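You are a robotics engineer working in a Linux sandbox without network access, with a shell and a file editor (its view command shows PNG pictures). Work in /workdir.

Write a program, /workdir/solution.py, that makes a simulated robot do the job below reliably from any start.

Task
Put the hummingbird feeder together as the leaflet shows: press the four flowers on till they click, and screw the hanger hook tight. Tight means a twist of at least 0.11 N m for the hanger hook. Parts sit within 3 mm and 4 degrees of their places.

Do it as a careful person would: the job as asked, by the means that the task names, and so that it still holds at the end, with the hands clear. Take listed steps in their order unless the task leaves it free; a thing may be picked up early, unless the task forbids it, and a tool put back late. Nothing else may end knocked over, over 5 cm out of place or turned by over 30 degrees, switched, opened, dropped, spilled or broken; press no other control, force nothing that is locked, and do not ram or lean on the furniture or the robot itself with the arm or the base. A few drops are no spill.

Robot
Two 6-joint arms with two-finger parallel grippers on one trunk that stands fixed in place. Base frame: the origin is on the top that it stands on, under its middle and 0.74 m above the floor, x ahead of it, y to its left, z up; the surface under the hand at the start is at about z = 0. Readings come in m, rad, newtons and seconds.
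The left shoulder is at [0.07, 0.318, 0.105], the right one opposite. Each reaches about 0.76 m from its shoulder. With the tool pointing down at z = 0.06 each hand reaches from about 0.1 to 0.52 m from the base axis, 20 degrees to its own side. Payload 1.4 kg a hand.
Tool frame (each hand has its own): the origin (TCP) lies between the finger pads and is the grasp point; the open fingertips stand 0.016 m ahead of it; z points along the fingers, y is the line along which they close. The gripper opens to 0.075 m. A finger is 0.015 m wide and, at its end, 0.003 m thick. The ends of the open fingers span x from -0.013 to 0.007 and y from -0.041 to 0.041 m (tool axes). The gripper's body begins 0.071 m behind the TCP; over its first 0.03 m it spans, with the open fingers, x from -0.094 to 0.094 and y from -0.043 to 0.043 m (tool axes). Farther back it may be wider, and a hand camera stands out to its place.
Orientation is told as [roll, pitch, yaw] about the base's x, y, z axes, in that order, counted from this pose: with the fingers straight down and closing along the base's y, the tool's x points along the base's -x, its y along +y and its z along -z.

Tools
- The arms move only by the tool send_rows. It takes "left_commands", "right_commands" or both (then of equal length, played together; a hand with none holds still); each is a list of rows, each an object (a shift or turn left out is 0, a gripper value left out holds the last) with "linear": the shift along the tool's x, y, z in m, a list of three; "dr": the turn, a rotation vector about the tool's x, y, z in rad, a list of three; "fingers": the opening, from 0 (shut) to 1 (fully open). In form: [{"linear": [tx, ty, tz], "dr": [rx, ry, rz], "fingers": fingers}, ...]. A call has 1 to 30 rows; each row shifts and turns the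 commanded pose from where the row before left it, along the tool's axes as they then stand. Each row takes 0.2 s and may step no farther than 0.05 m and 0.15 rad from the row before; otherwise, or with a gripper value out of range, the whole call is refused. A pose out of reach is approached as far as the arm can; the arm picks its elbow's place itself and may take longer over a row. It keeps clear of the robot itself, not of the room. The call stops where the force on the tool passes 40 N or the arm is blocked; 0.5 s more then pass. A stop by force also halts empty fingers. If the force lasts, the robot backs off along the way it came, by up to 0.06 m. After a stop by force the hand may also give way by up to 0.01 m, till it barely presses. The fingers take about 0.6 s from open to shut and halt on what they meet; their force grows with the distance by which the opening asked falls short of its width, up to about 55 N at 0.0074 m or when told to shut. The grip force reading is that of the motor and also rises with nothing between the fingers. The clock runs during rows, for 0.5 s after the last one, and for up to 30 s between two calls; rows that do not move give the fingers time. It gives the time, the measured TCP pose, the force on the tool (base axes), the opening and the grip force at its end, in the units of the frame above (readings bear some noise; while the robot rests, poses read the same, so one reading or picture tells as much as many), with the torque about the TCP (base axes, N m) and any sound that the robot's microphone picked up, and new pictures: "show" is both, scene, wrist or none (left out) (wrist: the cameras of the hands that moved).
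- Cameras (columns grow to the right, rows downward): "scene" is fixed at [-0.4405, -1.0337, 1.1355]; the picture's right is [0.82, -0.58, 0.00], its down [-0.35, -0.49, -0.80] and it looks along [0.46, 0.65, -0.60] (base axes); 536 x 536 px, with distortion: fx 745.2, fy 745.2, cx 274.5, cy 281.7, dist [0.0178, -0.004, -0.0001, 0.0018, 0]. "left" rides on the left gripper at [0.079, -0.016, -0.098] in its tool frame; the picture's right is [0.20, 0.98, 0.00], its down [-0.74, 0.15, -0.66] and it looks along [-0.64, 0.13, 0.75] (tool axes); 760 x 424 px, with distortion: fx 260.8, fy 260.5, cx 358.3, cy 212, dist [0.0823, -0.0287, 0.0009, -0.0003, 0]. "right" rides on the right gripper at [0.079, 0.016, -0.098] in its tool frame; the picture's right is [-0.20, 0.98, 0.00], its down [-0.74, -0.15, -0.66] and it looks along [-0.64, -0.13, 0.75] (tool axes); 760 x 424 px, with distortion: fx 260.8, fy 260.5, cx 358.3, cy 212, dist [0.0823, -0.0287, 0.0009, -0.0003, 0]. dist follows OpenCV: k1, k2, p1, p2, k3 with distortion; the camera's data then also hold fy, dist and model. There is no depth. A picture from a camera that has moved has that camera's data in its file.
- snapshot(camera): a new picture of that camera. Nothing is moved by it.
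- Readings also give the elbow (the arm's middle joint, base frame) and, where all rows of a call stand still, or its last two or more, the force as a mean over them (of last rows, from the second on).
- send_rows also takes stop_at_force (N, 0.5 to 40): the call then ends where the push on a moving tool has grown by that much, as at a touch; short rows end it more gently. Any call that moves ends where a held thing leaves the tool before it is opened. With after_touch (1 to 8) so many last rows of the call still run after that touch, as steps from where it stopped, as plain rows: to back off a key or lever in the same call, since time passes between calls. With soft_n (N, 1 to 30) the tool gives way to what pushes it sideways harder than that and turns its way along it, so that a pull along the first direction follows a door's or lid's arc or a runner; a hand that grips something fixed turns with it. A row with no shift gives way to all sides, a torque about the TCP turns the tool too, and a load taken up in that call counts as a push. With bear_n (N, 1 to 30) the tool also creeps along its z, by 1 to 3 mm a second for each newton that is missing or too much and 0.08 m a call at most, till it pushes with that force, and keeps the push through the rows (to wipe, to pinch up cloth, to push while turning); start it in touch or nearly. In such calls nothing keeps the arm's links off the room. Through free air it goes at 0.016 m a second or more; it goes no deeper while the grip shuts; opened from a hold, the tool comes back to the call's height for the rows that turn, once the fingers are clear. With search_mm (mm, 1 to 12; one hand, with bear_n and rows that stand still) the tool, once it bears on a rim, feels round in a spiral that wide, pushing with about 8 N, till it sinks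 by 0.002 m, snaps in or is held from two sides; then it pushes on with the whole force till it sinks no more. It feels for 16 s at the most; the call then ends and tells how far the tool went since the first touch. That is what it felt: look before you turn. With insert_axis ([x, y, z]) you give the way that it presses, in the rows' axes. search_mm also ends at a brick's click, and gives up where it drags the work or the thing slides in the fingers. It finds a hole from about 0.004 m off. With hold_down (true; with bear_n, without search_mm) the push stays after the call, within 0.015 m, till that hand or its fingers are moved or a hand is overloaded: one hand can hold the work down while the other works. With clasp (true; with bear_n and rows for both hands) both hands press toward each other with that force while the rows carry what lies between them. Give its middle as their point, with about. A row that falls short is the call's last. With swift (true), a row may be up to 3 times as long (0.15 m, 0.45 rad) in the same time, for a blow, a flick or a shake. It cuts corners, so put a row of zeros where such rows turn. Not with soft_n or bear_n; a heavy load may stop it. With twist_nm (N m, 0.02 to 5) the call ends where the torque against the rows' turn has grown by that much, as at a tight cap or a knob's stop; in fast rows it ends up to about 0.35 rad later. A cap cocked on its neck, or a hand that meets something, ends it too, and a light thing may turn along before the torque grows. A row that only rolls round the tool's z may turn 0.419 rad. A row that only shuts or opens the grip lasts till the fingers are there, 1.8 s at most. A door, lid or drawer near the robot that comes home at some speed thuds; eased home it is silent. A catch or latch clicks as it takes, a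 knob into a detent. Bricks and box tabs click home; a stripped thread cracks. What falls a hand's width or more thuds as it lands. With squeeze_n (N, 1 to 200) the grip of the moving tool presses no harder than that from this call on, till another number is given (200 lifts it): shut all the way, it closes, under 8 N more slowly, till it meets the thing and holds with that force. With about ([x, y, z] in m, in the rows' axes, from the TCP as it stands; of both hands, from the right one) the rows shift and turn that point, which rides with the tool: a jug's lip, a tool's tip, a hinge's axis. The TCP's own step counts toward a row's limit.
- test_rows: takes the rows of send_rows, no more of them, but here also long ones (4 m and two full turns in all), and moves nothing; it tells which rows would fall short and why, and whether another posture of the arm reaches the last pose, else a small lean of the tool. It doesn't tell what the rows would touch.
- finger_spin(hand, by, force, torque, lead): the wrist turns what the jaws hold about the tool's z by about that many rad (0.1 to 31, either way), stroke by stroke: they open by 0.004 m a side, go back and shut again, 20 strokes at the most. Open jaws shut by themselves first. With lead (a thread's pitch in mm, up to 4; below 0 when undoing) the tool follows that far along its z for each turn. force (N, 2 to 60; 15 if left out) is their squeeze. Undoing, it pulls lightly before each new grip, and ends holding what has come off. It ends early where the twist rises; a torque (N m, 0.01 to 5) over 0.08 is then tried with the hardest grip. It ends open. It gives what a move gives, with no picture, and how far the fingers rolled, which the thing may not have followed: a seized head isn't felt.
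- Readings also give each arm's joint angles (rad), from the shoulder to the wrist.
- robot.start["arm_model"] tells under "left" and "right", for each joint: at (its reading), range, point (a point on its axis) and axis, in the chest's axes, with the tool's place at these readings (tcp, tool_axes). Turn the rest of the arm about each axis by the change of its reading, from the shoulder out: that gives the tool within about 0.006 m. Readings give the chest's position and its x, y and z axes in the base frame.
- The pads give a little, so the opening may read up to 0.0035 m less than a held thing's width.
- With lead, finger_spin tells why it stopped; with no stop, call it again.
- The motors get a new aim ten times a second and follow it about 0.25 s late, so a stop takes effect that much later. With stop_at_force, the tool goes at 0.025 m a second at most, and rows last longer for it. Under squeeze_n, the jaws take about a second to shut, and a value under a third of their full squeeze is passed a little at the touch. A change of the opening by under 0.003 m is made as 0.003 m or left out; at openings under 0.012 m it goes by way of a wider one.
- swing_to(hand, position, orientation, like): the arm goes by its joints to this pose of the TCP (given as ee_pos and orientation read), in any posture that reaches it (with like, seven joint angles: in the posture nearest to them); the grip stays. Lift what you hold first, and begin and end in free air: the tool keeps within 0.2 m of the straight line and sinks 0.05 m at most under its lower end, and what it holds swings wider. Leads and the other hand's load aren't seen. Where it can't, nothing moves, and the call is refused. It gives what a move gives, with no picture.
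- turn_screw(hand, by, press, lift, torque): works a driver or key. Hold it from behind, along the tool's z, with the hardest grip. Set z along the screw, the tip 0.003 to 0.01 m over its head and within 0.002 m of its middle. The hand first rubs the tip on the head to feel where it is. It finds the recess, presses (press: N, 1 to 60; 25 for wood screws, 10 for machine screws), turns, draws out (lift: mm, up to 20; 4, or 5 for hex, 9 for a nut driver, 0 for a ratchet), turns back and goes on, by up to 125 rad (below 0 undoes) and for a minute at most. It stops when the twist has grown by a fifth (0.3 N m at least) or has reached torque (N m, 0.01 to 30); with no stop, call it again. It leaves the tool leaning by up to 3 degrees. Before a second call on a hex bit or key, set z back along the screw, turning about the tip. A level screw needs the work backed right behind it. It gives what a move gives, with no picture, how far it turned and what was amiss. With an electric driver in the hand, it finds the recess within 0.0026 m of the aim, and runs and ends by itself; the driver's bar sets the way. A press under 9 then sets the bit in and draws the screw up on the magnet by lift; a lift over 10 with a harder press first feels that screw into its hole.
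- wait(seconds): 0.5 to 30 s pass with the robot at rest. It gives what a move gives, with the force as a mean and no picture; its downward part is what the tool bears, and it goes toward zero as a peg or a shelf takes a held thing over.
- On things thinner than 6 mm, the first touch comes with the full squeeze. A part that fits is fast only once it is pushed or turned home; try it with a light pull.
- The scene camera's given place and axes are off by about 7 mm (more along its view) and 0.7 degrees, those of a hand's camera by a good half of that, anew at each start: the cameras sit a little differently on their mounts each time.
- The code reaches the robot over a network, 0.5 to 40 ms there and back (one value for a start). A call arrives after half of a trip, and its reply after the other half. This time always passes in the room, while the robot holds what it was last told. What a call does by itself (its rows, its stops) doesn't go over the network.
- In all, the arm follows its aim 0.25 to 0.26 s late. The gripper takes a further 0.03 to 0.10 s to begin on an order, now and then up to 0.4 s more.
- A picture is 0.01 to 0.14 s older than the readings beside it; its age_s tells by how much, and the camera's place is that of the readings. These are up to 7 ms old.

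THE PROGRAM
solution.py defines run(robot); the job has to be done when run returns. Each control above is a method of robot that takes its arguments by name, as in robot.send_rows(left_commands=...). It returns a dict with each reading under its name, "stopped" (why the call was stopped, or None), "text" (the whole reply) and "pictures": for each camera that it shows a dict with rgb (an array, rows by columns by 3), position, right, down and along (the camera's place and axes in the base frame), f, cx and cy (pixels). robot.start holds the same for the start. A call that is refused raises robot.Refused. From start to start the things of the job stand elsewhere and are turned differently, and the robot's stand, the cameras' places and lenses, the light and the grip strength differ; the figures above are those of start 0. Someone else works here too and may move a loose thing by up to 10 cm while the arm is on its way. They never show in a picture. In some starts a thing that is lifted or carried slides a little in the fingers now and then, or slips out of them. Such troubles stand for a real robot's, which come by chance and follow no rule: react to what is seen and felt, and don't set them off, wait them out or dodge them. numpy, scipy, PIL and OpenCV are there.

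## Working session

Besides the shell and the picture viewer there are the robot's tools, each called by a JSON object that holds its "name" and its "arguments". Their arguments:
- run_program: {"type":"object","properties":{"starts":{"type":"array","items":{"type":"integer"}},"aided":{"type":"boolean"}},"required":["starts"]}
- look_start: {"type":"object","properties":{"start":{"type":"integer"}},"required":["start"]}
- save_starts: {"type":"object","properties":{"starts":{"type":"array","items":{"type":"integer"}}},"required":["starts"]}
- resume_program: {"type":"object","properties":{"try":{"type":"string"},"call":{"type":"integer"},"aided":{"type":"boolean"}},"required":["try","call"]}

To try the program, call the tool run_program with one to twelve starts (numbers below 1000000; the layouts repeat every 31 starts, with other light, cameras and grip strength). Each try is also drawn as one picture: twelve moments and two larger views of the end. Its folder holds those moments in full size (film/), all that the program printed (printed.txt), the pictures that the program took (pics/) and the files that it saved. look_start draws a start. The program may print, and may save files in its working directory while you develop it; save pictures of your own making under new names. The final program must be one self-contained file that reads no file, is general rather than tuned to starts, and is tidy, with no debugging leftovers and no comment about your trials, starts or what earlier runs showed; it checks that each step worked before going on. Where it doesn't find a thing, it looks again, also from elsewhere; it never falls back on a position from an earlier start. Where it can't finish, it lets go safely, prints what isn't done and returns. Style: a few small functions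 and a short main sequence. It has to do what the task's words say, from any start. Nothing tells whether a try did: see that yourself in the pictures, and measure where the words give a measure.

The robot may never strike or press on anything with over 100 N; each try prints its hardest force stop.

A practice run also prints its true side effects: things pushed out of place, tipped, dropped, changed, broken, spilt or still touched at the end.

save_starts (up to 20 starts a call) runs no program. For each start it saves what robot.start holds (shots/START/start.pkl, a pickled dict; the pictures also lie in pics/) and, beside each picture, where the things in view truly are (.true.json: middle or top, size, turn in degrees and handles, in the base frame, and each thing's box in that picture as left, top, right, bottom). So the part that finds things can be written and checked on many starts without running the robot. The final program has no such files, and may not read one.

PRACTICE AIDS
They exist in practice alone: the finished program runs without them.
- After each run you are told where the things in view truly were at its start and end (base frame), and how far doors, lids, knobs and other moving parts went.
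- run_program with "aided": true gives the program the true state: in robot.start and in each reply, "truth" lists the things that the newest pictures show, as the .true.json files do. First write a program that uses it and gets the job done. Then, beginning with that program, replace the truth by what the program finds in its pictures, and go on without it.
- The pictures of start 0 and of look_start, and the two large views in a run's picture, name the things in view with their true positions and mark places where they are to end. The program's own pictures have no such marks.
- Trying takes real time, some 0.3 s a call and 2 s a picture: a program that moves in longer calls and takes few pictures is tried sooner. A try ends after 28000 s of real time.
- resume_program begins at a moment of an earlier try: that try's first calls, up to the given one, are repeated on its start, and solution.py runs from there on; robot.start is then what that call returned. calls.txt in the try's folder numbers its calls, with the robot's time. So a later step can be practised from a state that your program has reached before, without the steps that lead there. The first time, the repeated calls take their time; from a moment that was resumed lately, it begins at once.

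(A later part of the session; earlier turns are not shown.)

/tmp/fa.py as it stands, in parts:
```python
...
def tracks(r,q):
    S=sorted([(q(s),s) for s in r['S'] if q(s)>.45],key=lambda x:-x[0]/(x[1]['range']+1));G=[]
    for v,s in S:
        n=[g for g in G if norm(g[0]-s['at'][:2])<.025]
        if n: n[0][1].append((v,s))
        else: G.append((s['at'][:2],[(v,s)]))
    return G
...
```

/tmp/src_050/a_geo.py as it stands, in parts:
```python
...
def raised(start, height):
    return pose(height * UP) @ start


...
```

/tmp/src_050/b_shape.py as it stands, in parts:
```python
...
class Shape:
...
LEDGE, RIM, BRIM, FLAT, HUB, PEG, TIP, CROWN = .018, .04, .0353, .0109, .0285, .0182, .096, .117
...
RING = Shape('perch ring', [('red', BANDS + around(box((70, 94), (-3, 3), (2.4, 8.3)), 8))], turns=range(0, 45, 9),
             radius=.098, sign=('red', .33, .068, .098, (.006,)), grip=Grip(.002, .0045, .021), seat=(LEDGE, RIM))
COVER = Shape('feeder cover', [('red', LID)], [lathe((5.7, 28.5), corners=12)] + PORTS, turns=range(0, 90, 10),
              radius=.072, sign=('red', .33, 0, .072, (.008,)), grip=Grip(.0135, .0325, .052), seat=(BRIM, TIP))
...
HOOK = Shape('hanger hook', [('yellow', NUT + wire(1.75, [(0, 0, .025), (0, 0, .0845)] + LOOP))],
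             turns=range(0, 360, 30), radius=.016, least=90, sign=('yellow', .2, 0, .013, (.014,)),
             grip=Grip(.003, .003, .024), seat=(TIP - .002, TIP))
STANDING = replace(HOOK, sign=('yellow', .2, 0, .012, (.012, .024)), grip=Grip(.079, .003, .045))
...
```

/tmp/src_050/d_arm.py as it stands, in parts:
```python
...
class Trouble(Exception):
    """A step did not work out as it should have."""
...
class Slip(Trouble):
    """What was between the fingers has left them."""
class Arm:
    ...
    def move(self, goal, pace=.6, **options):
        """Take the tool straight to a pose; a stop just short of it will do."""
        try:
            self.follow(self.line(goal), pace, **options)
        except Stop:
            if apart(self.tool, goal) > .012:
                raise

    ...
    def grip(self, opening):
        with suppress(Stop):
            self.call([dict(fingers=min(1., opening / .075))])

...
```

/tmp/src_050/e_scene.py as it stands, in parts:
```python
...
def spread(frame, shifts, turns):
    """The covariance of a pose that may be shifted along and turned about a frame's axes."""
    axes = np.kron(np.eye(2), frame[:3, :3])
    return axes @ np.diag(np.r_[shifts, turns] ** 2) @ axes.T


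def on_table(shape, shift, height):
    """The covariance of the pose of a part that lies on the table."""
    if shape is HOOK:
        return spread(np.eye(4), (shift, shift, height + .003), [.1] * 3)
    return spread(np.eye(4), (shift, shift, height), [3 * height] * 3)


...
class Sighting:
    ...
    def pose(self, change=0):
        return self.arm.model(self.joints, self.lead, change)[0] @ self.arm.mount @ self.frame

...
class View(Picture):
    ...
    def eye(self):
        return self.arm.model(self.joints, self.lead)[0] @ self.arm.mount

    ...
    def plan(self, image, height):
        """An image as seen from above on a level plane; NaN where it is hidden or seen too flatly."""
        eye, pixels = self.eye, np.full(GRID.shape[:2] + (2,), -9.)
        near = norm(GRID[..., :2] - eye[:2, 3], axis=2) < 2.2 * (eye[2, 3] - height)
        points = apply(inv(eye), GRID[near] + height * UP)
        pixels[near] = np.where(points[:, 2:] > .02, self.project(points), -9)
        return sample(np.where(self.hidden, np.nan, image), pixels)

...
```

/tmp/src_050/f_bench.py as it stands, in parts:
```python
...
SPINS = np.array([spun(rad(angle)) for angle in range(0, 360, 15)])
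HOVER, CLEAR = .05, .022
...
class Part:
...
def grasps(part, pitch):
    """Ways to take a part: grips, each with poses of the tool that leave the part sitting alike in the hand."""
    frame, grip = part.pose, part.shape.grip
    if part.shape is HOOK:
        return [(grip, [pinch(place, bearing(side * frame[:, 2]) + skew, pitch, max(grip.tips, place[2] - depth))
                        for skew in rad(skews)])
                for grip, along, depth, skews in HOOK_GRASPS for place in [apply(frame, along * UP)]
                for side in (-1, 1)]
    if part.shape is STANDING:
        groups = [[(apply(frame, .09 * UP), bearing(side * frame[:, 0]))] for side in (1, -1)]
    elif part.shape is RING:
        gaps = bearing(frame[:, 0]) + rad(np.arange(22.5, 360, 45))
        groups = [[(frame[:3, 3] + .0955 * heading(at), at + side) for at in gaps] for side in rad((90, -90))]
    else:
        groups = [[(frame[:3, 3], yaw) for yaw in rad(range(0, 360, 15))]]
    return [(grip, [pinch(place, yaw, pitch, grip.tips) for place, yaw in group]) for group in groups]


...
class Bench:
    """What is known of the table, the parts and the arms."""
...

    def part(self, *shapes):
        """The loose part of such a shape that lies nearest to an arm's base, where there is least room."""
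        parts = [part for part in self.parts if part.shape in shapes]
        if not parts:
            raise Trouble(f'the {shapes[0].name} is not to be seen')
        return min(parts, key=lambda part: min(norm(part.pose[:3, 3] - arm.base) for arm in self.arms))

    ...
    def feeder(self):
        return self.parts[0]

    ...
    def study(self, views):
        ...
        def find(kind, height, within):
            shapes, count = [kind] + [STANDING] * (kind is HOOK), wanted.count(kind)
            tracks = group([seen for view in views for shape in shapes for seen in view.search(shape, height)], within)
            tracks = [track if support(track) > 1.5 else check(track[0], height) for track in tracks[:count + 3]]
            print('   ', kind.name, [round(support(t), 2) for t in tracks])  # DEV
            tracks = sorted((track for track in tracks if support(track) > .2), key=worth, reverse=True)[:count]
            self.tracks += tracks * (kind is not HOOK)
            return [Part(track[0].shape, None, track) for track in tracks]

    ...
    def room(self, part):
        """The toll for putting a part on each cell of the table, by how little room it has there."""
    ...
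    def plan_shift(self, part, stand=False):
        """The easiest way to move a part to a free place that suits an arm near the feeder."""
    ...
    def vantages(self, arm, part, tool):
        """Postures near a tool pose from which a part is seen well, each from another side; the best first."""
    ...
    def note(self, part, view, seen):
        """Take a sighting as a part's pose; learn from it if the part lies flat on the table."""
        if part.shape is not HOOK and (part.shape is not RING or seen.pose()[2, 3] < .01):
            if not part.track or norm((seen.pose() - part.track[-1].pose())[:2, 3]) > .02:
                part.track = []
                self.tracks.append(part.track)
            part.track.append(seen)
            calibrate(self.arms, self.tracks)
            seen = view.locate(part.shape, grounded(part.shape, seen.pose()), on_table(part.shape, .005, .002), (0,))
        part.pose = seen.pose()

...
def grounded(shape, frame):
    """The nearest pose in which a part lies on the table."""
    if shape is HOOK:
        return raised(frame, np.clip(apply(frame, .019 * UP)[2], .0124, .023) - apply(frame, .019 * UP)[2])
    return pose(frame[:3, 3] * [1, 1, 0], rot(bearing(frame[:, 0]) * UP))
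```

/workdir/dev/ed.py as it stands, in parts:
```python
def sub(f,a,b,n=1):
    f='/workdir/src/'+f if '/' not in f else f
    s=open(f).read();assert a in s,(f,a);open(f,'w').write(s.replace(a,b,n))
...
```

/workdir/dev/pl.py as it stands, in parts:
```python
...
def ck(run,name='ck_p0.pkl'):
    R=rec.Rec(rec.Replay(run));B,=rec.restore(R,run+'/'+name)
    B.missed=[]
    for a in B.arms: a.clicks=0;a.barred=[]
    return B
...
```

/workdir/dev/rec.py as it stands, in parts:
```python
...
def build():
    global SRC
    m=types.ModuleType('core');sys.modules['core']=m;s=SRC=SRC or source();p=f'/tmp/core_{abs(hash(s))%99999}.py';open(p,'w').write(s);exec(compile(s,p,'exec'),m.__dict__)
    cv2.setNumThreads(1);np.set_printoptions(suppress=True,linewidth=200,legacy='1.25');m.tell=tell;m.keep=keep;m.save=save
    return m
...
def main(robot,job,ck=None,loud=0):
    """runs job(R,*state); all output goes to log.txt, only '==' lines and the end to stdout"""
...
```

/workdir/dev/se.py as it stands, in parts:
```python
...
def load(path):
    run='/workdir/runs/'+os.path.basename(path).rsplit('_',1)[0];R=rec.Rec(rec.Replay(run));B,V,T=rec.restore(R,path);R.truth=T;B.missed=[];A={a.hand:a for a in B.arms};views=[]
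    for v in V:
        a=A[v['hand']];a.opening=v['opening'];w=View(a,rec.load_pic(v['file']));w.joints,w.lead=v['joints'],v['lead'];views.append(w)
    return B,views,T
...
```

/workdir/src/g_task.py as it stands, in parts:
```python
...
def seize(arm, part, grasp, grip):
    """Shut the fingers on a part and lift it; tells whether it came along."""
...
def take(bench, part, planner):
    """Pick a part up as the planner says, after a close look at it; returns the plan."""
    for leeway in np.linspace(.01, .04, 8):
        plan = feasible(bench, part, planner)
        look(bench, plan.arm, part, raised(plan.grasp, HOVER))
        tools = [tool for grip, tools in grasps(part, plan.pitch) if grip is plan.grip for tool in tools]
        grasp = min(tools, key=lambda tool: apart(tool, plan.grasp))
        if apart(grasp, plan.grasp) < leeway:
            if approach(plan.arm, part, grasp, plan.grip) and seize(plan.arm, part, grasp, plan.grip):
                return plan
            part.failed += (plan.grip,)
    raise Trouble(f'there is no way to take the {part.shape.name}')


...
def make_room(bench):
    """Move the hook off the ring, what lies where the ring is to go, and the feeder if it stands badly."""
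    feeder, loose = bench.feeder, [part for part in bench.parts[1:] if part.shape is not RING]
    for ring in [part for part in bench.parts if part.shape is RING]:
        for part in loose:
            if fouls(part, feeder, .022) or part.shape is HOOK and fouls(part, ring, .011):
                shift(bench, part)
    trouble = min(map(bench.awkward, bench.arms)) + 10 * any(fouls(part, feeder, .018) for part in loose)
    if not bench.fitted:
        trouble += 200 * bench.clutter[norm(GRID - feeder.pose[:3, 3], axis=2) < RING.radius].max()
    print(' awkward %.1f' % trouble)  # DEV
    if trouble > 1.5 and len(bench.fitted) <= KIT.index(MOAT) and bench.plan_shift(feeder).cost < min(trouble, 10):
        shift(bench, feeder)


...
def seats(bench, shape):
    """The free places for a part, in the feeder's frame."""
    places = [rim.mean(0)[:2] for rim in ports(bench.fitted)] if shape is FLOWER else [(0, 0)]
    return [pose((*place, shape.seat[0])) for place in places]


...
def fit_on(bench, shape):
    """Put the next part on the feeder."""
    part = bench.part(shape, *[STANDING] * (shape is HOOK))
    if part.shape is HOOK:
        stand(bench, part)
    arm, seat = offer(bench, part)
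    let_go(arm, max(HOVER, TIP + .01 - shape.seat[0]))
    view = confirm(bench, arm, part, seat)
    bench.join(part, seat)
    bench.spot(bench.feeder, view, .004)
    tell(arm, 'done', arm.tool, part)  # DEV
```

```bash
cd /workdir; cat src/d_arm.py; cat dev/driver_full.py; cat dev/rec.py; sed -n 104,132p runs/050_start273/calls.txt; cat runs/050_start273/pics/228_left.json
```

```text
# ---------------------------------------------------------------- the arms

JOINTS = [0, 1, 3, 4, 5, 6]                                     # the third listed joint is fixed
PLAY = np.array([[-.006, 0, -.023, -.024, -.019, -.015],        # how far friction holds a joint back, each way
                 [.006, 0, .016, .021, .019, .015]])
LOADED = np.outer([-.085, .07], [0, 1, 0, 0, 0, 0])             # and how much more for each metre of lever
STIFFNESS = np.array([80, 80, 80, 10, 10, 10])                  # N m for each rad
BACKLASH = np.array([.004, .0013, .001, .0022, .0022, .003])    # between a motor and its link
SAG = np.array([0, .035, .02, .035, .025, 0])                   # rad for each metre of lever
ERRORS = np.repeat([.035, .002, .006, .0015, .004], [6, 3, 3, 3, 3])   # spread: joints, base, flange
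MOUNTS = dict(left=pose((.0787, -.0162, -.0974), rot((-.5995, -.488, 1.3035))),
              right=pose((.0787, .0162, -.0974), rot((-.5149, -.6325, 1.6897))))
REST = np.array([-.3, -.6, 1.7, 1.35, 1.57, 0])
MAST = [((0, 0, 0), (0, 0, .025), .065), ((.05, 0, 0), (-.18, 0, .6), .03)]     # ends, and radius with a margin
FOOT = [((0, -.072, .033), (0, .072, .033), .058), ((0, 0, .03), (.006, 0, .12), .059)]     # of each arm


class Trouble(Exception):
    """A step did not work out as it should have."""


class Stop(Trouble):
    """An arm was stopped on its way."""


class Slip(Trouble):
    """What was between the fingers has left them."""


class Arm:
    """One arm, steered by its joint angles, with a model of how its tool differs from the readings."""

    def __init__(self, robot, hand, pair):
        self.robot, self.hand, self.side, self.pair = robot, hand, 1 if hand == 'left' else -1, pair
        model, chest = robot.start['arm_model'][hand], np.array(robot.start['chest position'])
        self.zero, self.limits, axes, points = (
            np.array(model[key])[JOINTS] for key in ('at', 'range', 'axis', 'point'))
        self.axes, self.points = axes / norm(axes, axis=1, keepdims=True), points + chest
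        self.twists = np.zeros((6, 4, 4))
        self.twists[:, :3, :3] = np.cross(np.eye(3), self.axes[:, None])
        self.twists[:, :3, 3] = np.cross(self.points, self.axes)
        self.end = pose(model['tcp'] + chest, rot(rotvec(np.transpose(model['tool_axes']))))
        self.base = self.points[0] * [1, 1, 0]
        self.errors, self.bias, self.mount, self.aim = np.zeros(len(ERRORS)), 0 * PLAY, MOUNTS[hand], None
        self.load, self.held = None, None       # the part in the fingers, and its pose in the tool's frame
        self.hold, self.source = None, None     # the grip on that part, and the tool's pose where it was taken
        self.clicks, self.barred = 0, []        # the clicks heard, and the postures to keep away from
        self.camera = Picture(robot.start['pictures'][hand])
        self.read(robot.start)

    def links(self, joints):
        """The tool's pose as the motors tell it, and each joint's axis and place; for one posture or many."""
        angles = (joints - self.zero)[..., None, None]
        frames = np.eye(4) + np.sin(angles) * self.twists + (1 - np.cos(angles)) * (self.twists @ self.twists)
        for k in range(1, 6):
            frames[..., k, :, :] = frames[..., k - 1, :, :] @ frames[..., k, :, :]
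        axes, points = ((frames[..., :3, :3] @ x[..., None])[..., 0] for x in (self.axes, self.points))
        return frames[..., 5, :, :] @ self.end, axes, points + frames[..., :3, 3]

    def chain(self, joints):
        """The tool's pose as the motors tell it, and its Jacobian."""
        tool, axes, points = self.links(joints)
        return tool, np.concatenate([np.cross(axes, tool[..., None, :3, 3] - points), axes], -1).swapaxes(-1, -2)

    def wrist(self, joints):
        """Points all over the wrist and the forearm's end, at each of some postures."""
        points = self.links(joints)[2]
        points[:, 2] += .7 * (points[:, 3] - points[:, 2])
        return (points[:, 2:, None] + lathe((20, -55), (40, -40), (42, 0), corners=8)).reshape(len(joints), -1, 3)

    def cramp(self, joints, points):
        """By how much points of the tool come too near the robot itself, at each of some postures."""
        tools, _, places = self.links(joints)
        bars = [(base + a, base + b, radius) for base in (self.base, self.base * [1, -1, 1]) for a, b, radius in FOOT]
        points, bars = apply(tools, points), [*bars, *MAST, (places[:, 1:2], places[:, 2:3], .054)]
        return np.max([np.maximum(radius - from_bar(points, a, b).min(1), 0) for a, b, radius in bars], 0)

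    def model(self, joints, lead=0, change=0):
        """The tool's true pose, with the aim ahead of the joints by lead, and its Jacobian."""
        slope, errors = self.chain(joints)[1], self.errors + change
        bent = joints + errors[:6] - SAG * slope[..., 2, :] - BACKLASH * np.clip(lead / .008, -1, 1)
        return moved(np.eye(4), errors[6:12]) @ self.chain(bent)[0] @ moved(np.eye(4), errors[12:]), slope

    @staticmethod
    def invert(forward, goal, joints, count=6):
        """The joint angles for a pose, or for its place alone by the first three; NaN if there are none."""
        for _ in range(20):
            frame, slope = forward(joints)
            turn = np.cross(frame[..., :3, :3], goal[..., :3, :3], axis=-2).sum(-1) / 2
            miss = np.concatenate([goal[..., :3, 3] - frame[..., :3, 3], turn], -1)[..., :count, None]
            if abs(miss).max() < 2e-5:
                break
            slope = slope[..., :count, :] * (np.arange(6) < count)
            across = slope.swapaxes(-1, -2)
            step = np.linalg.solve(across @ slope + 1e-6 * np.eye(6), across @ miss)[..., 0]
            joints = joints + step / np.maximum(1, 2 * abs(step).max(-1, keepdims=True))
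        error = abs(frame - goal)[..., 0 if count == 6 else 3:].max((-1, -2))
        return np.where(error[..., None] < 1e-3, joints, np.nan)

    def reach(self, goals):
        """The joint angles that bring the tool to these poses; NaN where it is out of reach."""
        way = goals[..., :3, 3] - self.base
        guess = np.zeros(way.shape[:-1] + (6,)) + [0, .4, 1.4, 1.2, np.pi / 2, 0]
        guess[..., 0] = -self.side * np.arctan2(way[..., 1], way[..., 0])
        joints = self.invert(self.model, goals, guess)
        free = self.margin(joints) > .04
        for posture in self.barred:
            free &= ~(norm(joints - posture, axis=-1) < .3)
        return np.where(free[..., None], joints, np.nan)

    def bulk(self, opening=.075):
        """Points all over the hand and its load, in the tool's frame."""
        return np.concatenate([hand(self.side, opening), *self.cargo()])

    def play(self, joints):
        return PLAY + self.bias + LOADED * max(abs(self.chain(joints)[1][2, 1]), .15)

    def margin(self, joints):
        return (np.ptp(self.limits, axis=1) / 2 - abs(joints - self.limits.mean(1))).min(-1)

    @property
    def tool(self):
        return self.model(self.joints, self.aim - self.joints)[0]

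    def read(self, reply):
        self.reply, self.opening = reply, reply[self.hand + '_grip_width']
        self.clicks += 'snap' in reply.get('text', '')
        axes = Rotation.from_euler('xyz', reply[self.hand + '_orientation']).as_matrix() @ DOWN
        joints = np.array(reply[self.hand + '_joint angles'])[JOINTS]
        finer = self.invert(self.chain, pose(reply[self.hand + '_ee_pos'], axes), joints)
        self.joints = finer if abs(finer - joints).max() < .02 else joints
        if self.aim is None:
            self.aim = self.joints

    def relax(self):
        """Put the aim where the joints are, so that it is known again."""
        self.aim = self.joints
        with suppress(self.robot.Refused):
            self.read(self.robot.swing_to(hand=self.hand, position=self.reply[self.hand + '_ee_pos'],
                                          orientation=self.reply[self.hand + '_orientation']))

    def rows(self, postures):
        frames = self.chain(np.array(postures))[0]
        steps = [gap(np.eye(4), inv(a) @ b) for a, b in zip(frames, frames[1:])]
        return [dict(linear=step[:3].tolist(), dr=step[3:].tolist()) for step in steps]

    def test(self, path):
        return self.robot.test_rows(**{self.hand + '_commands': self.rows([self.aim, *path])})['text']

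    def allows(self, joints):
        """Whether the arm can take a posture without meeting the robot; if not, it is barred from plans."""
        free = '7 (row' not in self.test(np.linspace(self.aim, joints, 8)[1:])
        if not free:
            self.barred.append(joints)
            print('   barred', joints.round(2))  # DEV
        return free

    def call(self, rows):
        for first in range(0, len(rows), 30):
            self.read(self.robot.send_rows(**{self.hand + '_commands': rows[first:first + 30]}))
            if self.reply['stopped'] or 'out of reach' in self.reply['text']:
                reason = self.reply['stopped'] or 'out of reach'
                print([line for line in self.reply['text'].split('\n') if 'out of' in line])  # DEV
                if 'would meet' in self.reply['text']:
                    self.barred.append(self.aim)
                for arm in self.pair:
                    arm.relax()
                raise (Slip if 'left the tool' in reason else Stop)(f'the {self.hand} arm was stopped: {reason}')

    def send(self, aims, opening=None, rest=1):
        """Lead the joints through these aims."""
        rows = []
        for aim in np.clip(aims, self.limits[:, 0] + .002, self.limits[:, 1] - .002):
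            for count in range(2, 200):
                steps = self.rows(np.linspace(self.aim, aim, count))
                if all(norm(step['linear']) < .049 and norm(step['dr']) < .149 for step in steps):
                    break
            rows, self.aim = rows + steps, aim
        if opening is not None:
            rows[0]['fingers'] = min(1., opening / .075)
        self.call(rows + [{}] * rest)

    def follow(self, path, pace=1., **options):
        """Ease the joints along a path, with the aim so far ahead as friction holds them back."""
        path = np.array([self.joints, *path])
        if np.isnan(path).any():
            raise Trouble(f'the {self.hand} arm cannot reach that far')
        steps = np.diff(path, axis=0)
        motion = (self.chain(path[1:])[1] @ steps[..., None])[..., 0]
        effort = np.max([norm(motion[:, :3], axis=1) / .04, norm(motion[:, 3:], axis=1) / .13,
                         abs(steps).max(1) / .13], 0)
        marks = np.r_[0, np.cumsum(effort + 1e-6)]
        shares = (1 - np.cos(np.linspace(0, np.pi, int(1.5 * marks[-1] / pace) + 3))) / 2
        path = np.transpose([np.interp(shares * marks[-1], marks, angles) for angles in path.T])
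        lead, aims = self.aim - self.joints, []
        for last, joints in zip(path, path[1:]):
            lead = np.clip(lead + 12 * (joints - last), *self.play(joints))
            aims.append(joints + lead)
        self.send(aims, **options)
        sliding = (lead == self.play(joints)) & ((self.joints - path[0]) * [[-1], [1]] > .005)
        self.bias = np.clip(self.bias + .4 * sliding * np.clip(joints - self.joints, -.01, .01), -.015, .015)

    def line(self, goal):
        """The joints' path for a straight way of the tool to a pose; it leans where the wrist is at its end."""
        def forward(joints):
            return self.model(joints, lead)

        start, path, lead = self.tool, [self.joints], self.aim - self.joints
        way = gap(start, goal)
        count = int(max(norm(way[:3]) / .02, norm(way[3:]) / .1)) + 1
        for share in np.arange(1, count + 1) / count:
            frame = moved(start, share * way)
            joints = self.invert(forward, frame, path[-1])
            if self.margin(joints) < .02:
                joints = self.invert(forward, frame, np.clip(joints, *(self.limits + [.02, -.02]).T), 3)
            path.append(joints)
            if np.isnan(joints).any():
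                break
            lead = np.clip(lead + 12 * (joints - path[-2]), *self.play(joints))
        return path[1:]

    def move(self, goal, pace=.6, **options):
        """Take the tool straight to a pose; a stop just short of it will do."""
        try:
            self.follow(self.line(goal), pace, **options)
        except Stop:
            if apart(self.tool, goal) > .012:
                raise

    def route(self, joints, height, near, dodges):
        """A path to a posture that keeps the tool this high, and this near the arm's base if it is long.

        At either end the tool may dodge the robot, by a step toward the middle of the arm's range.
        """
        def climb(posture, dodge):
            way = self.model(posture)[0][:3, 3] - self.base
            radius, angle, top = np.hypot(*way[:2]), bearing(way), max(way[2], height)
            wider = radius + np.clip(.24 - radius, 0, dodge)
            front = angle - np.clip(angle, -dodge / radius, dodge / radius)
            return [np.r_[radius, angle, way[2], posture],
                    np.r_[wider, front, way[2] + dodge / 4, posture],
                    np.r_[wider - .3 * (top - way[2]) * (radius > .4), front, top, posture],
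                    np.r_[min(max(wider, .2), near), front, top, posture]]

        corners = climb(self.joints, dodges[0]) + climb(joints, dodges[1])[::-1]
        if abs(corners[0][1] - corners[-1][1]) < .45 and near > .3:
            del corners[3:5]
        stops = np.concatenate([np.linspace(a, b, 9)[1:] for a, b in zip(corners, corners[1:])])
        goals = np.array([pose(self.base + r * heading(angle) + z * UP) for r, angle, z in stops[:, :3]])
        path = stops[:, 3:]
        for _ in range(4):
            wrist = np.clip(stops[:, 4:7].sum(1) - path[:, 1:3].sum(1), -1.45, 1.45)
            path = self.invert(self.model, goals, np.c_[path[:, :3], wrist, path[:, 4:]], 3)
        return np.array([*path[self.margin(path) > .02], joints])

    def travel(self, joints, height, **options):
        """Go to a posture by the first route that keeps the hand and its load clear of the robot."""
        points = self.bulk()
        paths = [self.route(joints, height + more, near, dodges)
                 for *dodges, more, near in product((0, .08), (0, .08), (0, .08), (.34, .22, .15))]
        paths.sort(key=lambda path: round(1000 * (self.cramp(path, points) ** 2).sum(), 2))
        path = next((path for path in paths if 'would meet' not in self.test(path[1::2])), paths[0])
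        if path is not paths[0] or self.cramp(path, points).max() > .002: print('   route', [p is path for p in paths].index(True), self.cramp(path, points).max().round(3))  # DEV
        self.follow(path, **options)

    def strain(self, joints, force, point=(0, 0, 0)):
        """The aim with which a point of the tool presses straight down by this force at a posture."""
        tool, slope = self.chain(joints)
        bend = -force * (slope[2] + np.cross(slope[3:].T, tool[:3, :3] @ point)[:, 2]) / STIFFNESS
        return joints + bend + .7 * np.clip(bend, *self.play(joints))

    def grip(self, opening):
        with suppress(Stop):
            self.call([dict(fingers=min(1., opening / .075))])

    def holds(self):
        return -min(.005, .7 * self.hold.width) < self.opening - self.hold.width < min(.003, .3 * self.hold.width)

    def cargo(self):
        """The pieces of the load, in the tool's frame."""
        return [apply(self.held, piece) for piece in self.load.shape.pieces] if self.load else []

    def screen(self, pieces=()):
        """The mask of what the hand and these pieces in it hide from its camera."""
        return grown(self.camera.paint([*jaws(self.opening), PALM, *pieces], inv(self.mount))[0], 3)

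    def twist(self):
        """The torque of the wrist's motor, clockwise as seen from above."""
        wrench = np.r_[self.reply[self.hand + '_contact_force'], self.reply[self.hand + '_moment']]
        return self.side * wrench @ self.chain(self.joints)[1][:, 5]

    def picture(self):
        """A picture from the hand's camera, taken once the arm stands still."""
        for _ in range(4):
            before = self.joints
            self.read(self.robot.wait(seconds=.5))
            if abs(self.joints - before).max() < .0015:
                break
        return self.robot.snapshot(camera=self.hand)['pictures'][self.hand]


import sys; sys.path.insert(0,'/workdir/dev')
import rec
C=rec.build()
rec.LIMIT[0]=1300
def run(robot):
    rec.main(robot,C.run)
"""dev wrapper: logs every call; builds the module from src"""
import os
os.environ.setdefault('OPENBLAS_NUM_THREADS','1')
import glob,pickle,time,sys,types,re,io
import numpy as np,cv2
def source(dev=True):
    s=''.join(open(f).read() for f in sorted(glob.glob('/workdir/src/*.py')))
    return s if dev else ''.join(l for l in s.splitlines(True) if '# DEV' not in l)
SRC=None
def build():
    global SRC
    m=types.ModuleType('core');sys.modules['core']=m;s=SRC=SRC or source();p=f'/tmp/core_{abs(hash(s))%99999}.py';open(p,'w').write(s);exec(compile(s,p,'exec'),m.__dict__)
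    cv2.setNumThreads(1);np.set_printoptions(suppress=True,linewidth=200,legacy='1.25');m.tell=tell;m.keep=keep;m.save=save
    return m
CUR=None;LIMIT=[1100];N=[0];SHOTS=[]
def truth_of(R,name,near=None):
    T=[t for t in (R.truth or []) if t['name']==name]
    if not T: return None
    return T[0] if near is None else min(T,key=lambda t:np.linalg.norm(np.array(t['centre'])-near))
def tell(arm,tag,goal,part=None):
    import core as C
    R=arm.robot;e=C.gap(goal,arm.tool);r=arm.reply;h=arm.hand;x='';part=part or arm.load
    d=truth_of(R,'nectar dish')
    if part is not None and R.truth:
        est=(arm.tool@arm.held if arm.load else part.pose)[:3,3];t=truth_of(R,part.shape.name,est)
        if t:
            x=f"| true z {t['foot_top_z'][0]*1e3:.0f} tilt {t['tilt']}"
            if d and np.hypot(*(np.array(t['centre'])-d['centre'])[:2])<.08:
                o=np.array(t['centre'])-d['centre'];c=truth_of(R,'feeder cover')
                if part.shape is C.FLOWER and c: o=min((np.array(t['centre'])-c['centre']-.0476*C.heading(np.radians(c['yaw']+45+90*k)) for k in range(4)),key=lambda v:np.hypot(*v[:2]))
                x+=f" off {(o[:2]*1e3).round().astype(int)} dish {d['centre'][:2]} t{d['tilt']}"
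    elif d and tag.startswith(('roll','stroke')):
        t=truth_of(R,'hanger hook')
        if t: x=f"| z {t['foot_top_z'][0]*1e3:.0f} t{t['tilt']} yaw {t['yaw']:.0f} rel {(t['yaw']-d['yaw'])%360:.0f} dish {d['centre'][:2]} t{d['tilt']}"
    snd=[l for l in r['text'].split('\n') if not l.startswith(('left_','right_','chest','t:','left joints','right joints'))]
    print(f"  [{R.n} {R.t:.0f}s] {tag} e{(e[:3]*1e3).round(1)} {np.degrees(np.linalg.norm(e[3:])):.1f}d f{np.round(r[h+'_contact_force']).astype(int)} w{arm.opening*1e3:.1f}",x,*snd)
def keep(view,tag):
    import core as C
    R=view.dev_rows;uv=R[:,6:8]
    if not len(uv): return
    b=np.array([*np.maximum(uv.min(0)-15,0),*(uv.max(0)+15)]).astype(int)
    im=view.data['rgb'][b[1]:b[3],b[0]:b[2],::-1];k=min(470/im.shape[1],330/im.shape[0]);im=cv2.resize(im,None,fx=k,fy=k,interpolation=cv2.INTER_CUBIC)
    for q,o in zip(uv,R[:,5]): cv2.circle(im,tuple(np.round((q-b[:2])*k+(k-1)/2).astype(int)),1,(0,255,0) if abs(o)<1 else (255,0,0),-1)
    cv2.putText(im,f'{view.arm.robot.n} {tag}',(3,14),0,.5,(255,255,255));N[0]+=1;cv2.imwrite(f'fit{N[0]:03d}_{tag}.jpg',im)
class Rec:
    def __init__(s,robot,n=0):
        global CUR;CUR=s
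        s.r=robot;s.start=robot.start;s.n0=n;s.Refused=robot.Refused;s.log=[];s.t0=time.time();s.truth=robot.start.get('truth');s.t=robot.start.get('t');s.n=n
    def __getattr__(s,name):
        if name.startswith('__'): raise AttributeError(name)
        def call(**kw):
            if len(s.log)>LIMIT[0]: raise KeyboardInterrupt('call limit')
            r=getattr(s.r,name)(**kw);s.n+=1;s.truth=r.get('truth',s.truth);s.t=r.get('t',s.t)
            s.log.append((name,kw,{k:v for k,v in r.items() if k!='pictures'}));return r
        return call
    def dump(s): open('core.txt','w').write(SRC);pickle.dump(({k:v for k,v in s.start.items() if k!='pictures'},s.log),open('log.pkl','wb'))
SHAPES=('DISH','RING','COVER','FLOWER','MOAT','HOOK','STANDING')
class P(pickle.Pickler):
    def persistent_id(s,o):
        import core
        if type(o) is core.Picture: return ('cam',{k:(v if k!='rgb' else None) for k,v in o.data.items()})
        if isinstance(o,Rec): return 'robot'
        for n in SHAPES:
            if o is getattr(core,n): return n
class U(pickle.Unpickler):
    def persistent_load(s,k):
        import core
        if isinstance(k,tuple): return core.Picture({**k[1],'rgb':np.zeros((424,760,3),np.uint8)})
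        return s.robot if k=='robot' else getattr(core,k)
def save(R,tag,*state,**kw):
    if kw: report(state[0])
    P(open(f'ck_{tag}.pkl' if not os.path.exists(f'ck_{tag}.pkl') and tag!='trouble' else f'ck_{tag}_{R.n}.pkl','wb')).dump((R.n,state));print(f'== checkpoint {tag} call {R.n} t {R.t:.0f} cpu {time.process_time():.0f} real {time.time()-R.t0:.0f}')
def restore(R,path):
    u=U(open(path,'rb'));u.robot=R;R.n,state=u.load();return state
class Replay:
    """a robot that answers from a run's log"""
    class Refused(Exception): pass
    def __init__(s,run):
        s.start,s.log=pickle.load(open(run+'/log.pkl','rb'));s.k=0
        s.start['pictures']={h:load_pic(f'{run}/pics/000_{h}.png') for h in('left','right') if os.path.exists(f'{run}/pics/000_{h}.png')}
        s.pics=[f for f in sorted(glob.glob(run+'/pics/*.png'),key=lambda f:int(os.path.basename(f).split('_')[0])) if not os.path.basename(f).startswith('000')]
    def __getattr__(s,name):
        if name.startswith('__'): raise AttributeError(name)
        def call(**kw):
            n,k,r=s.log[s.k];s.k+=1;assert n==name,(s.k,n,name)
            if n=='snapshot': r={**r,'pictures':{kw['camera']:load_pic(s.pics.pop(0))}}
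            return r
        return call
def load_pic(f):
    import json
    d=json.load(open(f[:-4]+'.json'));d['rgb']=cv2.imread(f)[:,:,::-1].copy();d['file']=f;return d

def main(robot,job,ck=None,loud=0):
    """runs job(R,*state); all output goes to log.txt, only '==' lines and the end to stdout"""
    import contextlib,traceback
    R=Rec(robot);state=restore(R,ck) if ck else ();out=io.StringIO()
    try:
        with contextlib.redirect_stdout(out): job(R,*state)
    except BaseException as e: out.write(traceback.format_exc())
    finally:
        R.dump();T=out.getvalue();open('log.txt','w').write(T);L=T.strip().split('\n')
        print(' '.join(l.split()[2]+'@'+l.split()[4] if l[0]=='=' else '<'+l[9:70]+'>' for l in L if l.startswith(('== check','Trouble:')) and not l.startswith('== checkpoint s')),'|',L[-1][:150])
def report(B):
    import core as C
    for p in B.parts:
        t=truth_of(CUR,p.shape.name,p.pose[:3,3]);c=C.apply(p.pose,.0585*C.UP) if p.shape is C.HOOK else p.pose[:3,3]
        if t: print(p.shape.name[-5:],((c-t['centre'])[:2]*1e3).round(),end='; ')
    print()
104 175.5 s send_rows
105 176.0 s test_rows
106 181.5 s send_rows
107 182.2 s swing_to
108 183.4 s send_rows
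109 184.1 s swing_to
110 185.2 s send_rows
111 191.6 s send_rows
112 192.6 s wait
113 193.6 s wait
114 193.6 s snapshot
115 195.8 s send_rows
116 196.8 s wait
117 197.8 s wait
118 197.9 s snapshot
119 200.1 s send_rows
120 201.1 s wait
121 201.2 s snapshot
122 203.3 s send_rows
123 204.3 s wait
124 205.3 s wait
125 205.4 s snapshot
126 207.5 s send_rows
127 208.5 s wait
128 208.6 s snapshot
129 215.1 s send_rows
130 218.2 s send_rows
131 219.3 s wait
132 220.3 s wait
{"position": [0.3639, 0.31, 0.4347], "right": [0.7896, -0.2291, 0.5694], "down": [-0.5292, -0.724, 0.4424], "along": [0.3108, -0.6506, -0.693], "f": 260.8, "cx": 358.3, "cy": 212.0, "fy": 260.5, "dist": [0.0823, -0.0287, 0.0009, -0.0003, 0], "model": "radial", "age_s": 0.046}
```

```bash
cd /workdir/dev; python - <<'P'
from ed import sub
sub('b_shape.py',"""COVER = Shape('feeder cover'""","""ASKEW = replace(RING)       # the ring when it has fallen on the dish
COVER = Shape('feeder cover'""")
sub('e_scene.py',"""    if shape is HOOK:
        return spread(np.eye(4), (shift, shift, height + .003)""","""    if shape in (HOOK, ASKEW):
        return spread(np.eye(4), (shift, shift, height + .003)""")
sub('f_bench.py',"""    if part.shape is STANDING:
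        groups =""","""    if part.shape is ASKEW:
        return [(grip, frame @ tools) for grip, tools in grasps(Part(RING, np.eye(4), []), pitch)]
    if part.shape is STANDING:
        groups =""")
sub('f_bench.py','''    def part(self, *shapes):
        """The loose part of such a shape that lies nearest to an arm's base, where there is least room."""
        parts = [part for part in self.parts if part.shape in shapes]
        if not parts:
            raise Trouble(f'the {shapes[0].name} is not to be seen')
''','''    def part(self, name):
        """The loose part of this name that lies nearest to an arm's base, where there is least room."""
        parts = [part for part in self.parts if part.shape.name == name]
        if not parts:
            raise Trouble(f'the {name} is not to be seen')
''')
sub('f_bench.py',"""            self.tracks += tracks * (kind is not HOOK)
""","""            if kind is RING and tracks and norm((tracks[0][0].pose() - self.feeder.track[0].pose())[:2, 3]) < .08:
                return [Part(ASKEW, None, tracks[0])]
            self.tracks += tracks * (kind is not HOOK)
""")
sub('f_bench.py',"if part.shape is not HOOK and (part.shape is not RING or","if part.shape not in (HOOK, ASKEW) and (part.shape is not RING or")
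sub('f_bench.py','''    """The nearest pose in which a part lies on the table."""
''','''    """The nearest pose in which a part lies on the table, or on the dish if it has fallen there."""
    if shape is ASKEW:
        return raised(frame, np.clip(frame[2, 3], LEDGE, RIM) - frame[2, 3])
''')
sub('g_task.py',"""seize(plan.arm, part, grasp, plan.grip):
                return plan""","""seize(plan.arm, part, grasp, plan.grip):
                part.shape = RING if part.shape is ASKEW else part.shape
                return plan""")
sub('g_task.py',"for part in bench.parts[1:] if part.shape is not RING]","for part in bench.parts[1:] if part.shape not in (RING, ASKEW)]")
sub('g_task.py',"bench.part(shape, *[STANDING] * (shape is HOOK))","bench.part(shape.name)")
sub('rec.py' if 0 else '/workdir/dev/rec.py',"'HOOK','STANDING')","'HOOK','STANDING','ASKEW')")
P
cd /workdir; cat > solution.py <<'P'
import sys; sys.path.insert(0,'/workdir/dev')
import rec, numpy as np
C=rec.build()
rec.LIMIT[0]=420
state={'dropped':False}
sight0,save0,survey0=C.sight,C.save,C.Bench.survey
def survey(b):
    state['dropped']|=bool(b.parts)
    survey0(b)
    for p in b.parts:
        if p.shape.name=='perch ring': print('RING',p.shape is C.ASKEW,(p.pose[:3,3]*1e3).round(),np.degrees(p.pose[:2,2]).round(1),'dish',(b.feeder.pose[:2,3]*1e3).round(),[(t['name'],t['centre'],t['tilt']) for t in b.robot.truth or [] if t['name'] in('perch ring','nectar dish')])
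def sight(bench,arm):
    if arm.load.shape is C.RING and not state['dropped']:
        state['dropped']=True
        y=bench.feeder.pose[1,3];d=(-.008,.004,.03) if y>.1 else (.012,.014,.03) if y<-.1 else (0,-.012,.02)
        arm.move(C.pose(d)@arm.tool);arm.grip(.03);arm.load=None;arm.move(C.raised(arm.tool,.05))
        raise C.Slip('test drop')
    return sight0(bench,arm)
def save(R,tag,*s,**k):
    save0(R,tag,*s,**k)
    if tag=='p1' or (tag=='trouble' and state.setdefault('n',[]).append(1) is None and len(state['n'])>1): raise KeyboardInterrupt('end of test')
C.sight,C.save,C.Bench.survey=sight,save,survey
def run(robot):
    rec.main(robot,C.run)
P
python - <<'P'
import sys;sys.path.insert(0,'/workdir/dev')
from pl import *
B=ck('/workdir/runs/046_start994');r=B.part(RING.name)
r.shape=ASKEW;r.pose=pose(B.feeder.pose[:3,3]+[-.011,.002,.035],rot((0,-.14,0)))
goals=np.concatenate([B.feeder.pose@s@SPINS for s in seats(B,r.shape)])
p=B.plan(r,goals,TIP+CLEAR-LEDGE,lean=4);print(p.cost,np.degrees(p.pitch),p.grasp.round(3),B.plan_shift(r).cost,len(B.vantages(p.arm,r,raised(p.grasp,HOVER))))
P
```

```text
   vantage [-0.08 -0.06  0.04] [-0.66 -0.63 -0.61]
0.22677533916573342 0.0 [[-0.915 -0.379  0.14   0.178]
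 [-0.383  0.924  0.    -0.024]
 [-0.129 -0.053 -0.99   0.058]
 [ 0.     0.     0.     1.   ]] 1.2592828074965114 3
```

{"name": "run_program", "arguments": {"starts": [273,276,280], "aided": true}}

```text
start 273: the program ran to its end; ended at 470 s after 259 calls; force stops 0; side effects: none; picture: runs/051_start273/film.png
truly, at the start (base frame, m): nectar dish middle [0.363, 0.215, 0.048], turned -81.0 degrees; perch ring middle [0.227, 0.45, 0.006], turned 1.0 degrees; feeder cover middle [0.468, 0.005, 0.015], turned -76.0 degrees; ant moat middle [0.56, 0.614, 0.013], turned -74.0 degrees; feeder flower middle [0.136, 0.09, 0.008], turned 0.0 degrees; feeder flower middle [0.205, 0.232, 0.008], turned 95.0 degrees; feeder flower middle [0.307, -0.05, 0.008], turned 140.0 degrees; feeder flower middle [0.132, -0.024, 0.008], turned 14.0 degrees; hanger hook middle [0.219, 0.606, 0.011], turned 90.0 degrees; feeder leaflet middle [0.584, 0.33, 0.133], turned -91.0 degrees; hook block middle [0.395, 0.615, 0.01], turned -90.0 degrees
truly, at the end (base frame, m): nectar dish middle [0.364, 0.213, 0.048], turned -81.0 degrees; perch ring middle [0.365, 0.213, 0.024], turned -119.0 degrees; feeder cover middle [0.468, 0.005, 0.015], turned -76.0 degrees; feeder flower middle [0.136, 0.09, 0.008], turned 0.0 degrees; feeder flower middle [0.205, 0.232, 0.008], turned 95.0 degrees; feeder flower middle [0.307, -0.05, 0.008], turned 140.0 degrees; feeder flower middle [0.132, -0.024, 0.008], turned 14.0 degrees; hanger hook middle [0.219, 0.606, 0.011], turned 90.0 degrees; feeder leaflet middle [0.584, 0.33, 0.133], turned -91.0 degrees; hook block middle [0.395, 0.615, 0.01], turned -90.0 degrees
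truly, parts that move: side window handle turns from 0 (shut) to 90 (open) degrees: 0 at the start, 0 to 0 on the way, 0 at the end
p0@114 <test drop.> trouble@144 p0@221 p1@259 | KeyboardInterrupt: end of test

start 276: the program ran to its end; ended at 459 s after 267 calls; force stops 0; side effects: none; picture: runs/051_start276/film.png
truly, at the start (base frame, m): nectar dish middle [0.385, -0.332, 0.048], turned 74.0 degrees; perch ring middle [0.326, -0.043, 0.006], turned -98.0 degrees; feeder cover middle [0.119, -0.499, 0.015], turned -24.0 degrees; ant moat middle [0.281, 0.229, 0.013], turned 95.0 degrees; feeder flower middle [0.335, -0.488, 0.008], turned -132.0 degrees; feeder flower middle [0.134, -0.238, 0.008], turned -83.0 degrees; feeder flower middle [0.164, -0.647, 0.008], turned 98.0 degrees; feeder flower middle [0.262, -0.364, 0.008], turned 89.0 degrees; hanger hook middle [0.218, 0.086, 0.009], turned 56.0 degrees; yellow plant label middle [0.441, 0.3, 0.03], turned -90.0 degrees; purple pot middle [0.352, 0.312, 0.037], turned -90.0 degrees; pink plant label middle [0.439, 0.34, 0.03], turned -90.0 degrees; purple plant label middle [0.439, 0.38, 0.03], turned -90.0 degrees; label stand middle [0.44, 0.36, 0.011], turned -90.0 degrees; yellow pot middle [0.352, 0.4, 0.037], turned -90.0 degrees; blue plant label middle [0.439, 0.42, 0.03], turned -90.0 degrees
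truly, at the end (base frame, m): nectar dish middle [0.385, -0.332, 0.048], turned 74.0 degrees; perch ring middle [0.384, -0.333, 0.024], turned 176.0 degrees; feeder cover middle [0.119, -0.499, 0.015], turned -24.0 degrees; ant moat middle [0.281, 0.229, 0.013], turned 95.0 degrees; feeder flower middle [0.335, -0.488, 0.008], turned -132.0 degrees; feeder flower middle [0.134, -0.238, 0.008], turned -83.0 degrees; feeder flower middle [0.262, -0.364, 0.008], turned 89.0 degrees; hanger hook middle [0.218, 0.086, 0.009], turned 56.0 degrees; blue pot middle [0.265, 0.312, 0.037], turned -90.0 degrees; pink pot middle [0.265, 0.4, 0.037], turned -90.0 degrees; feeder leaflet middle [0.6, -0.167, 0.133], turned -86.0 degrees; purple pot middle [0.352, 0.312, 0.037], turned -90.0 degrees; yellow pot middle [0.352, 0.4, 0.037], turned -90.0 degrees; pink plant label middle [0.439, 0.34, 0.03], turned -90.0 degrees; purple plant label middle [0.439, 0.38, 0.03], turned -90.0 degrees; yellow plant label middle [0.441, 0.3, 0.03], turned -90.0 degrees
p0@73 <test drop.> trouble@100 p0@222 p1@267 | KeyboardInterrupt: end of test

start 280: the program ran to its end; ended at 436 s after 239 calls; force stops 0; side effects: none; picture: runs/051_start280/film.png
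truly, at the start (base frame, m): nectar dish middle [0.197, -0.005, 0.048], turned -108.0 degrees; perch ring middle [0.371, 0.234, 0.006], turned -89.0 degrees; feeder cover middle [0.465, -0.269, 0.015], turned 109.0 degrees; ant moat middle [0.209, 0.234, 0.013], turned -78.0 degrees; feeder flower middle [0.224, -0.136, 0.008], turned 11.0 degrees; feeder flower middle [0.276, -0.308, 0.008], turned 105.0 degrees; feeder flower middle [0.33, -0.02, 0.008], turned 179.0 degrees; feeder flower middle [0.446, -0.069, 0.008], turned 11.0 degrees; hanger hook middle [0.222, 0.371, 0.011], turned -17.0 degrees; hook block middle [0.395, 0.415, 0.01], turned -90.0 degrees; feeder leaflet middle [0.594, 0.099, 0.133], turned -88.0 degrees; yellow plant label middle [0.441, 0.6, 0.03], turned -90.0 degrees; purple pot middle [0.352, 0.612, 0.037], turned -90.0 degrees; pink plant label middle [0.439, 0.64, 0.03], turned -90.0 degrees; label stand middle [0.44, 0.66, 0.011], turned -90.0 degrees; purple plant label middle [0.439, 0.68, 0.03], turned -90.0 degrees
truly, at the end (base frame, m): nectar dish middle [0.197, -0.005, 0.048], turned -108.0 degrees; perch ring middle [0.2, -0.018, 0.04], turned -120.0 degrees; feeder cover middle [0.465, -0.269, 0.015], turned 109.0 degrees; ant moat middle [0.209, 0.234, 0.013], turned -78.0 degrees; feeder flower middle [0.224, -0.136, 0.008], turned 11.0 degrees; feeder flower middle [0.276, -0.308, 0.008], turned 105.0 degrees; feeder flower middle [0.33, -0.02, 0.008], turned 179.0 degrees; feeder flower middle [0.446, -0.069, 0.008], turned 11.0 degrees; hanger hook middle [0.222, 0.371, 0.011], turned -17.0 degrees; hook block middle [0.395, 0.415, 0.01], turned -90.0 degrees; blue pot middle [0.265, 0.612, 0.037], turned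 -90.0 degrees; feeder leaflet middle [0.594, 0.099, 0.133], turned -88.0 degrees; purple pot middle [0.352, 0.612, 0.037], turned -90.0 degrees; yellow plant label middle [0.441, 0.6, 0.03], turned -90.0 degrees; pink pot middle [0.265, 0.7, 0.037], turned -90.0 degrees; pink plant label middle [0.439, 0.64, 0.03], turned -90.0 degrees
p0@71 <test drop.> trouble@100 p0@220 <the perch ring is not where it was.> trouble@239 | KeyboardInterrupt: end of test
```

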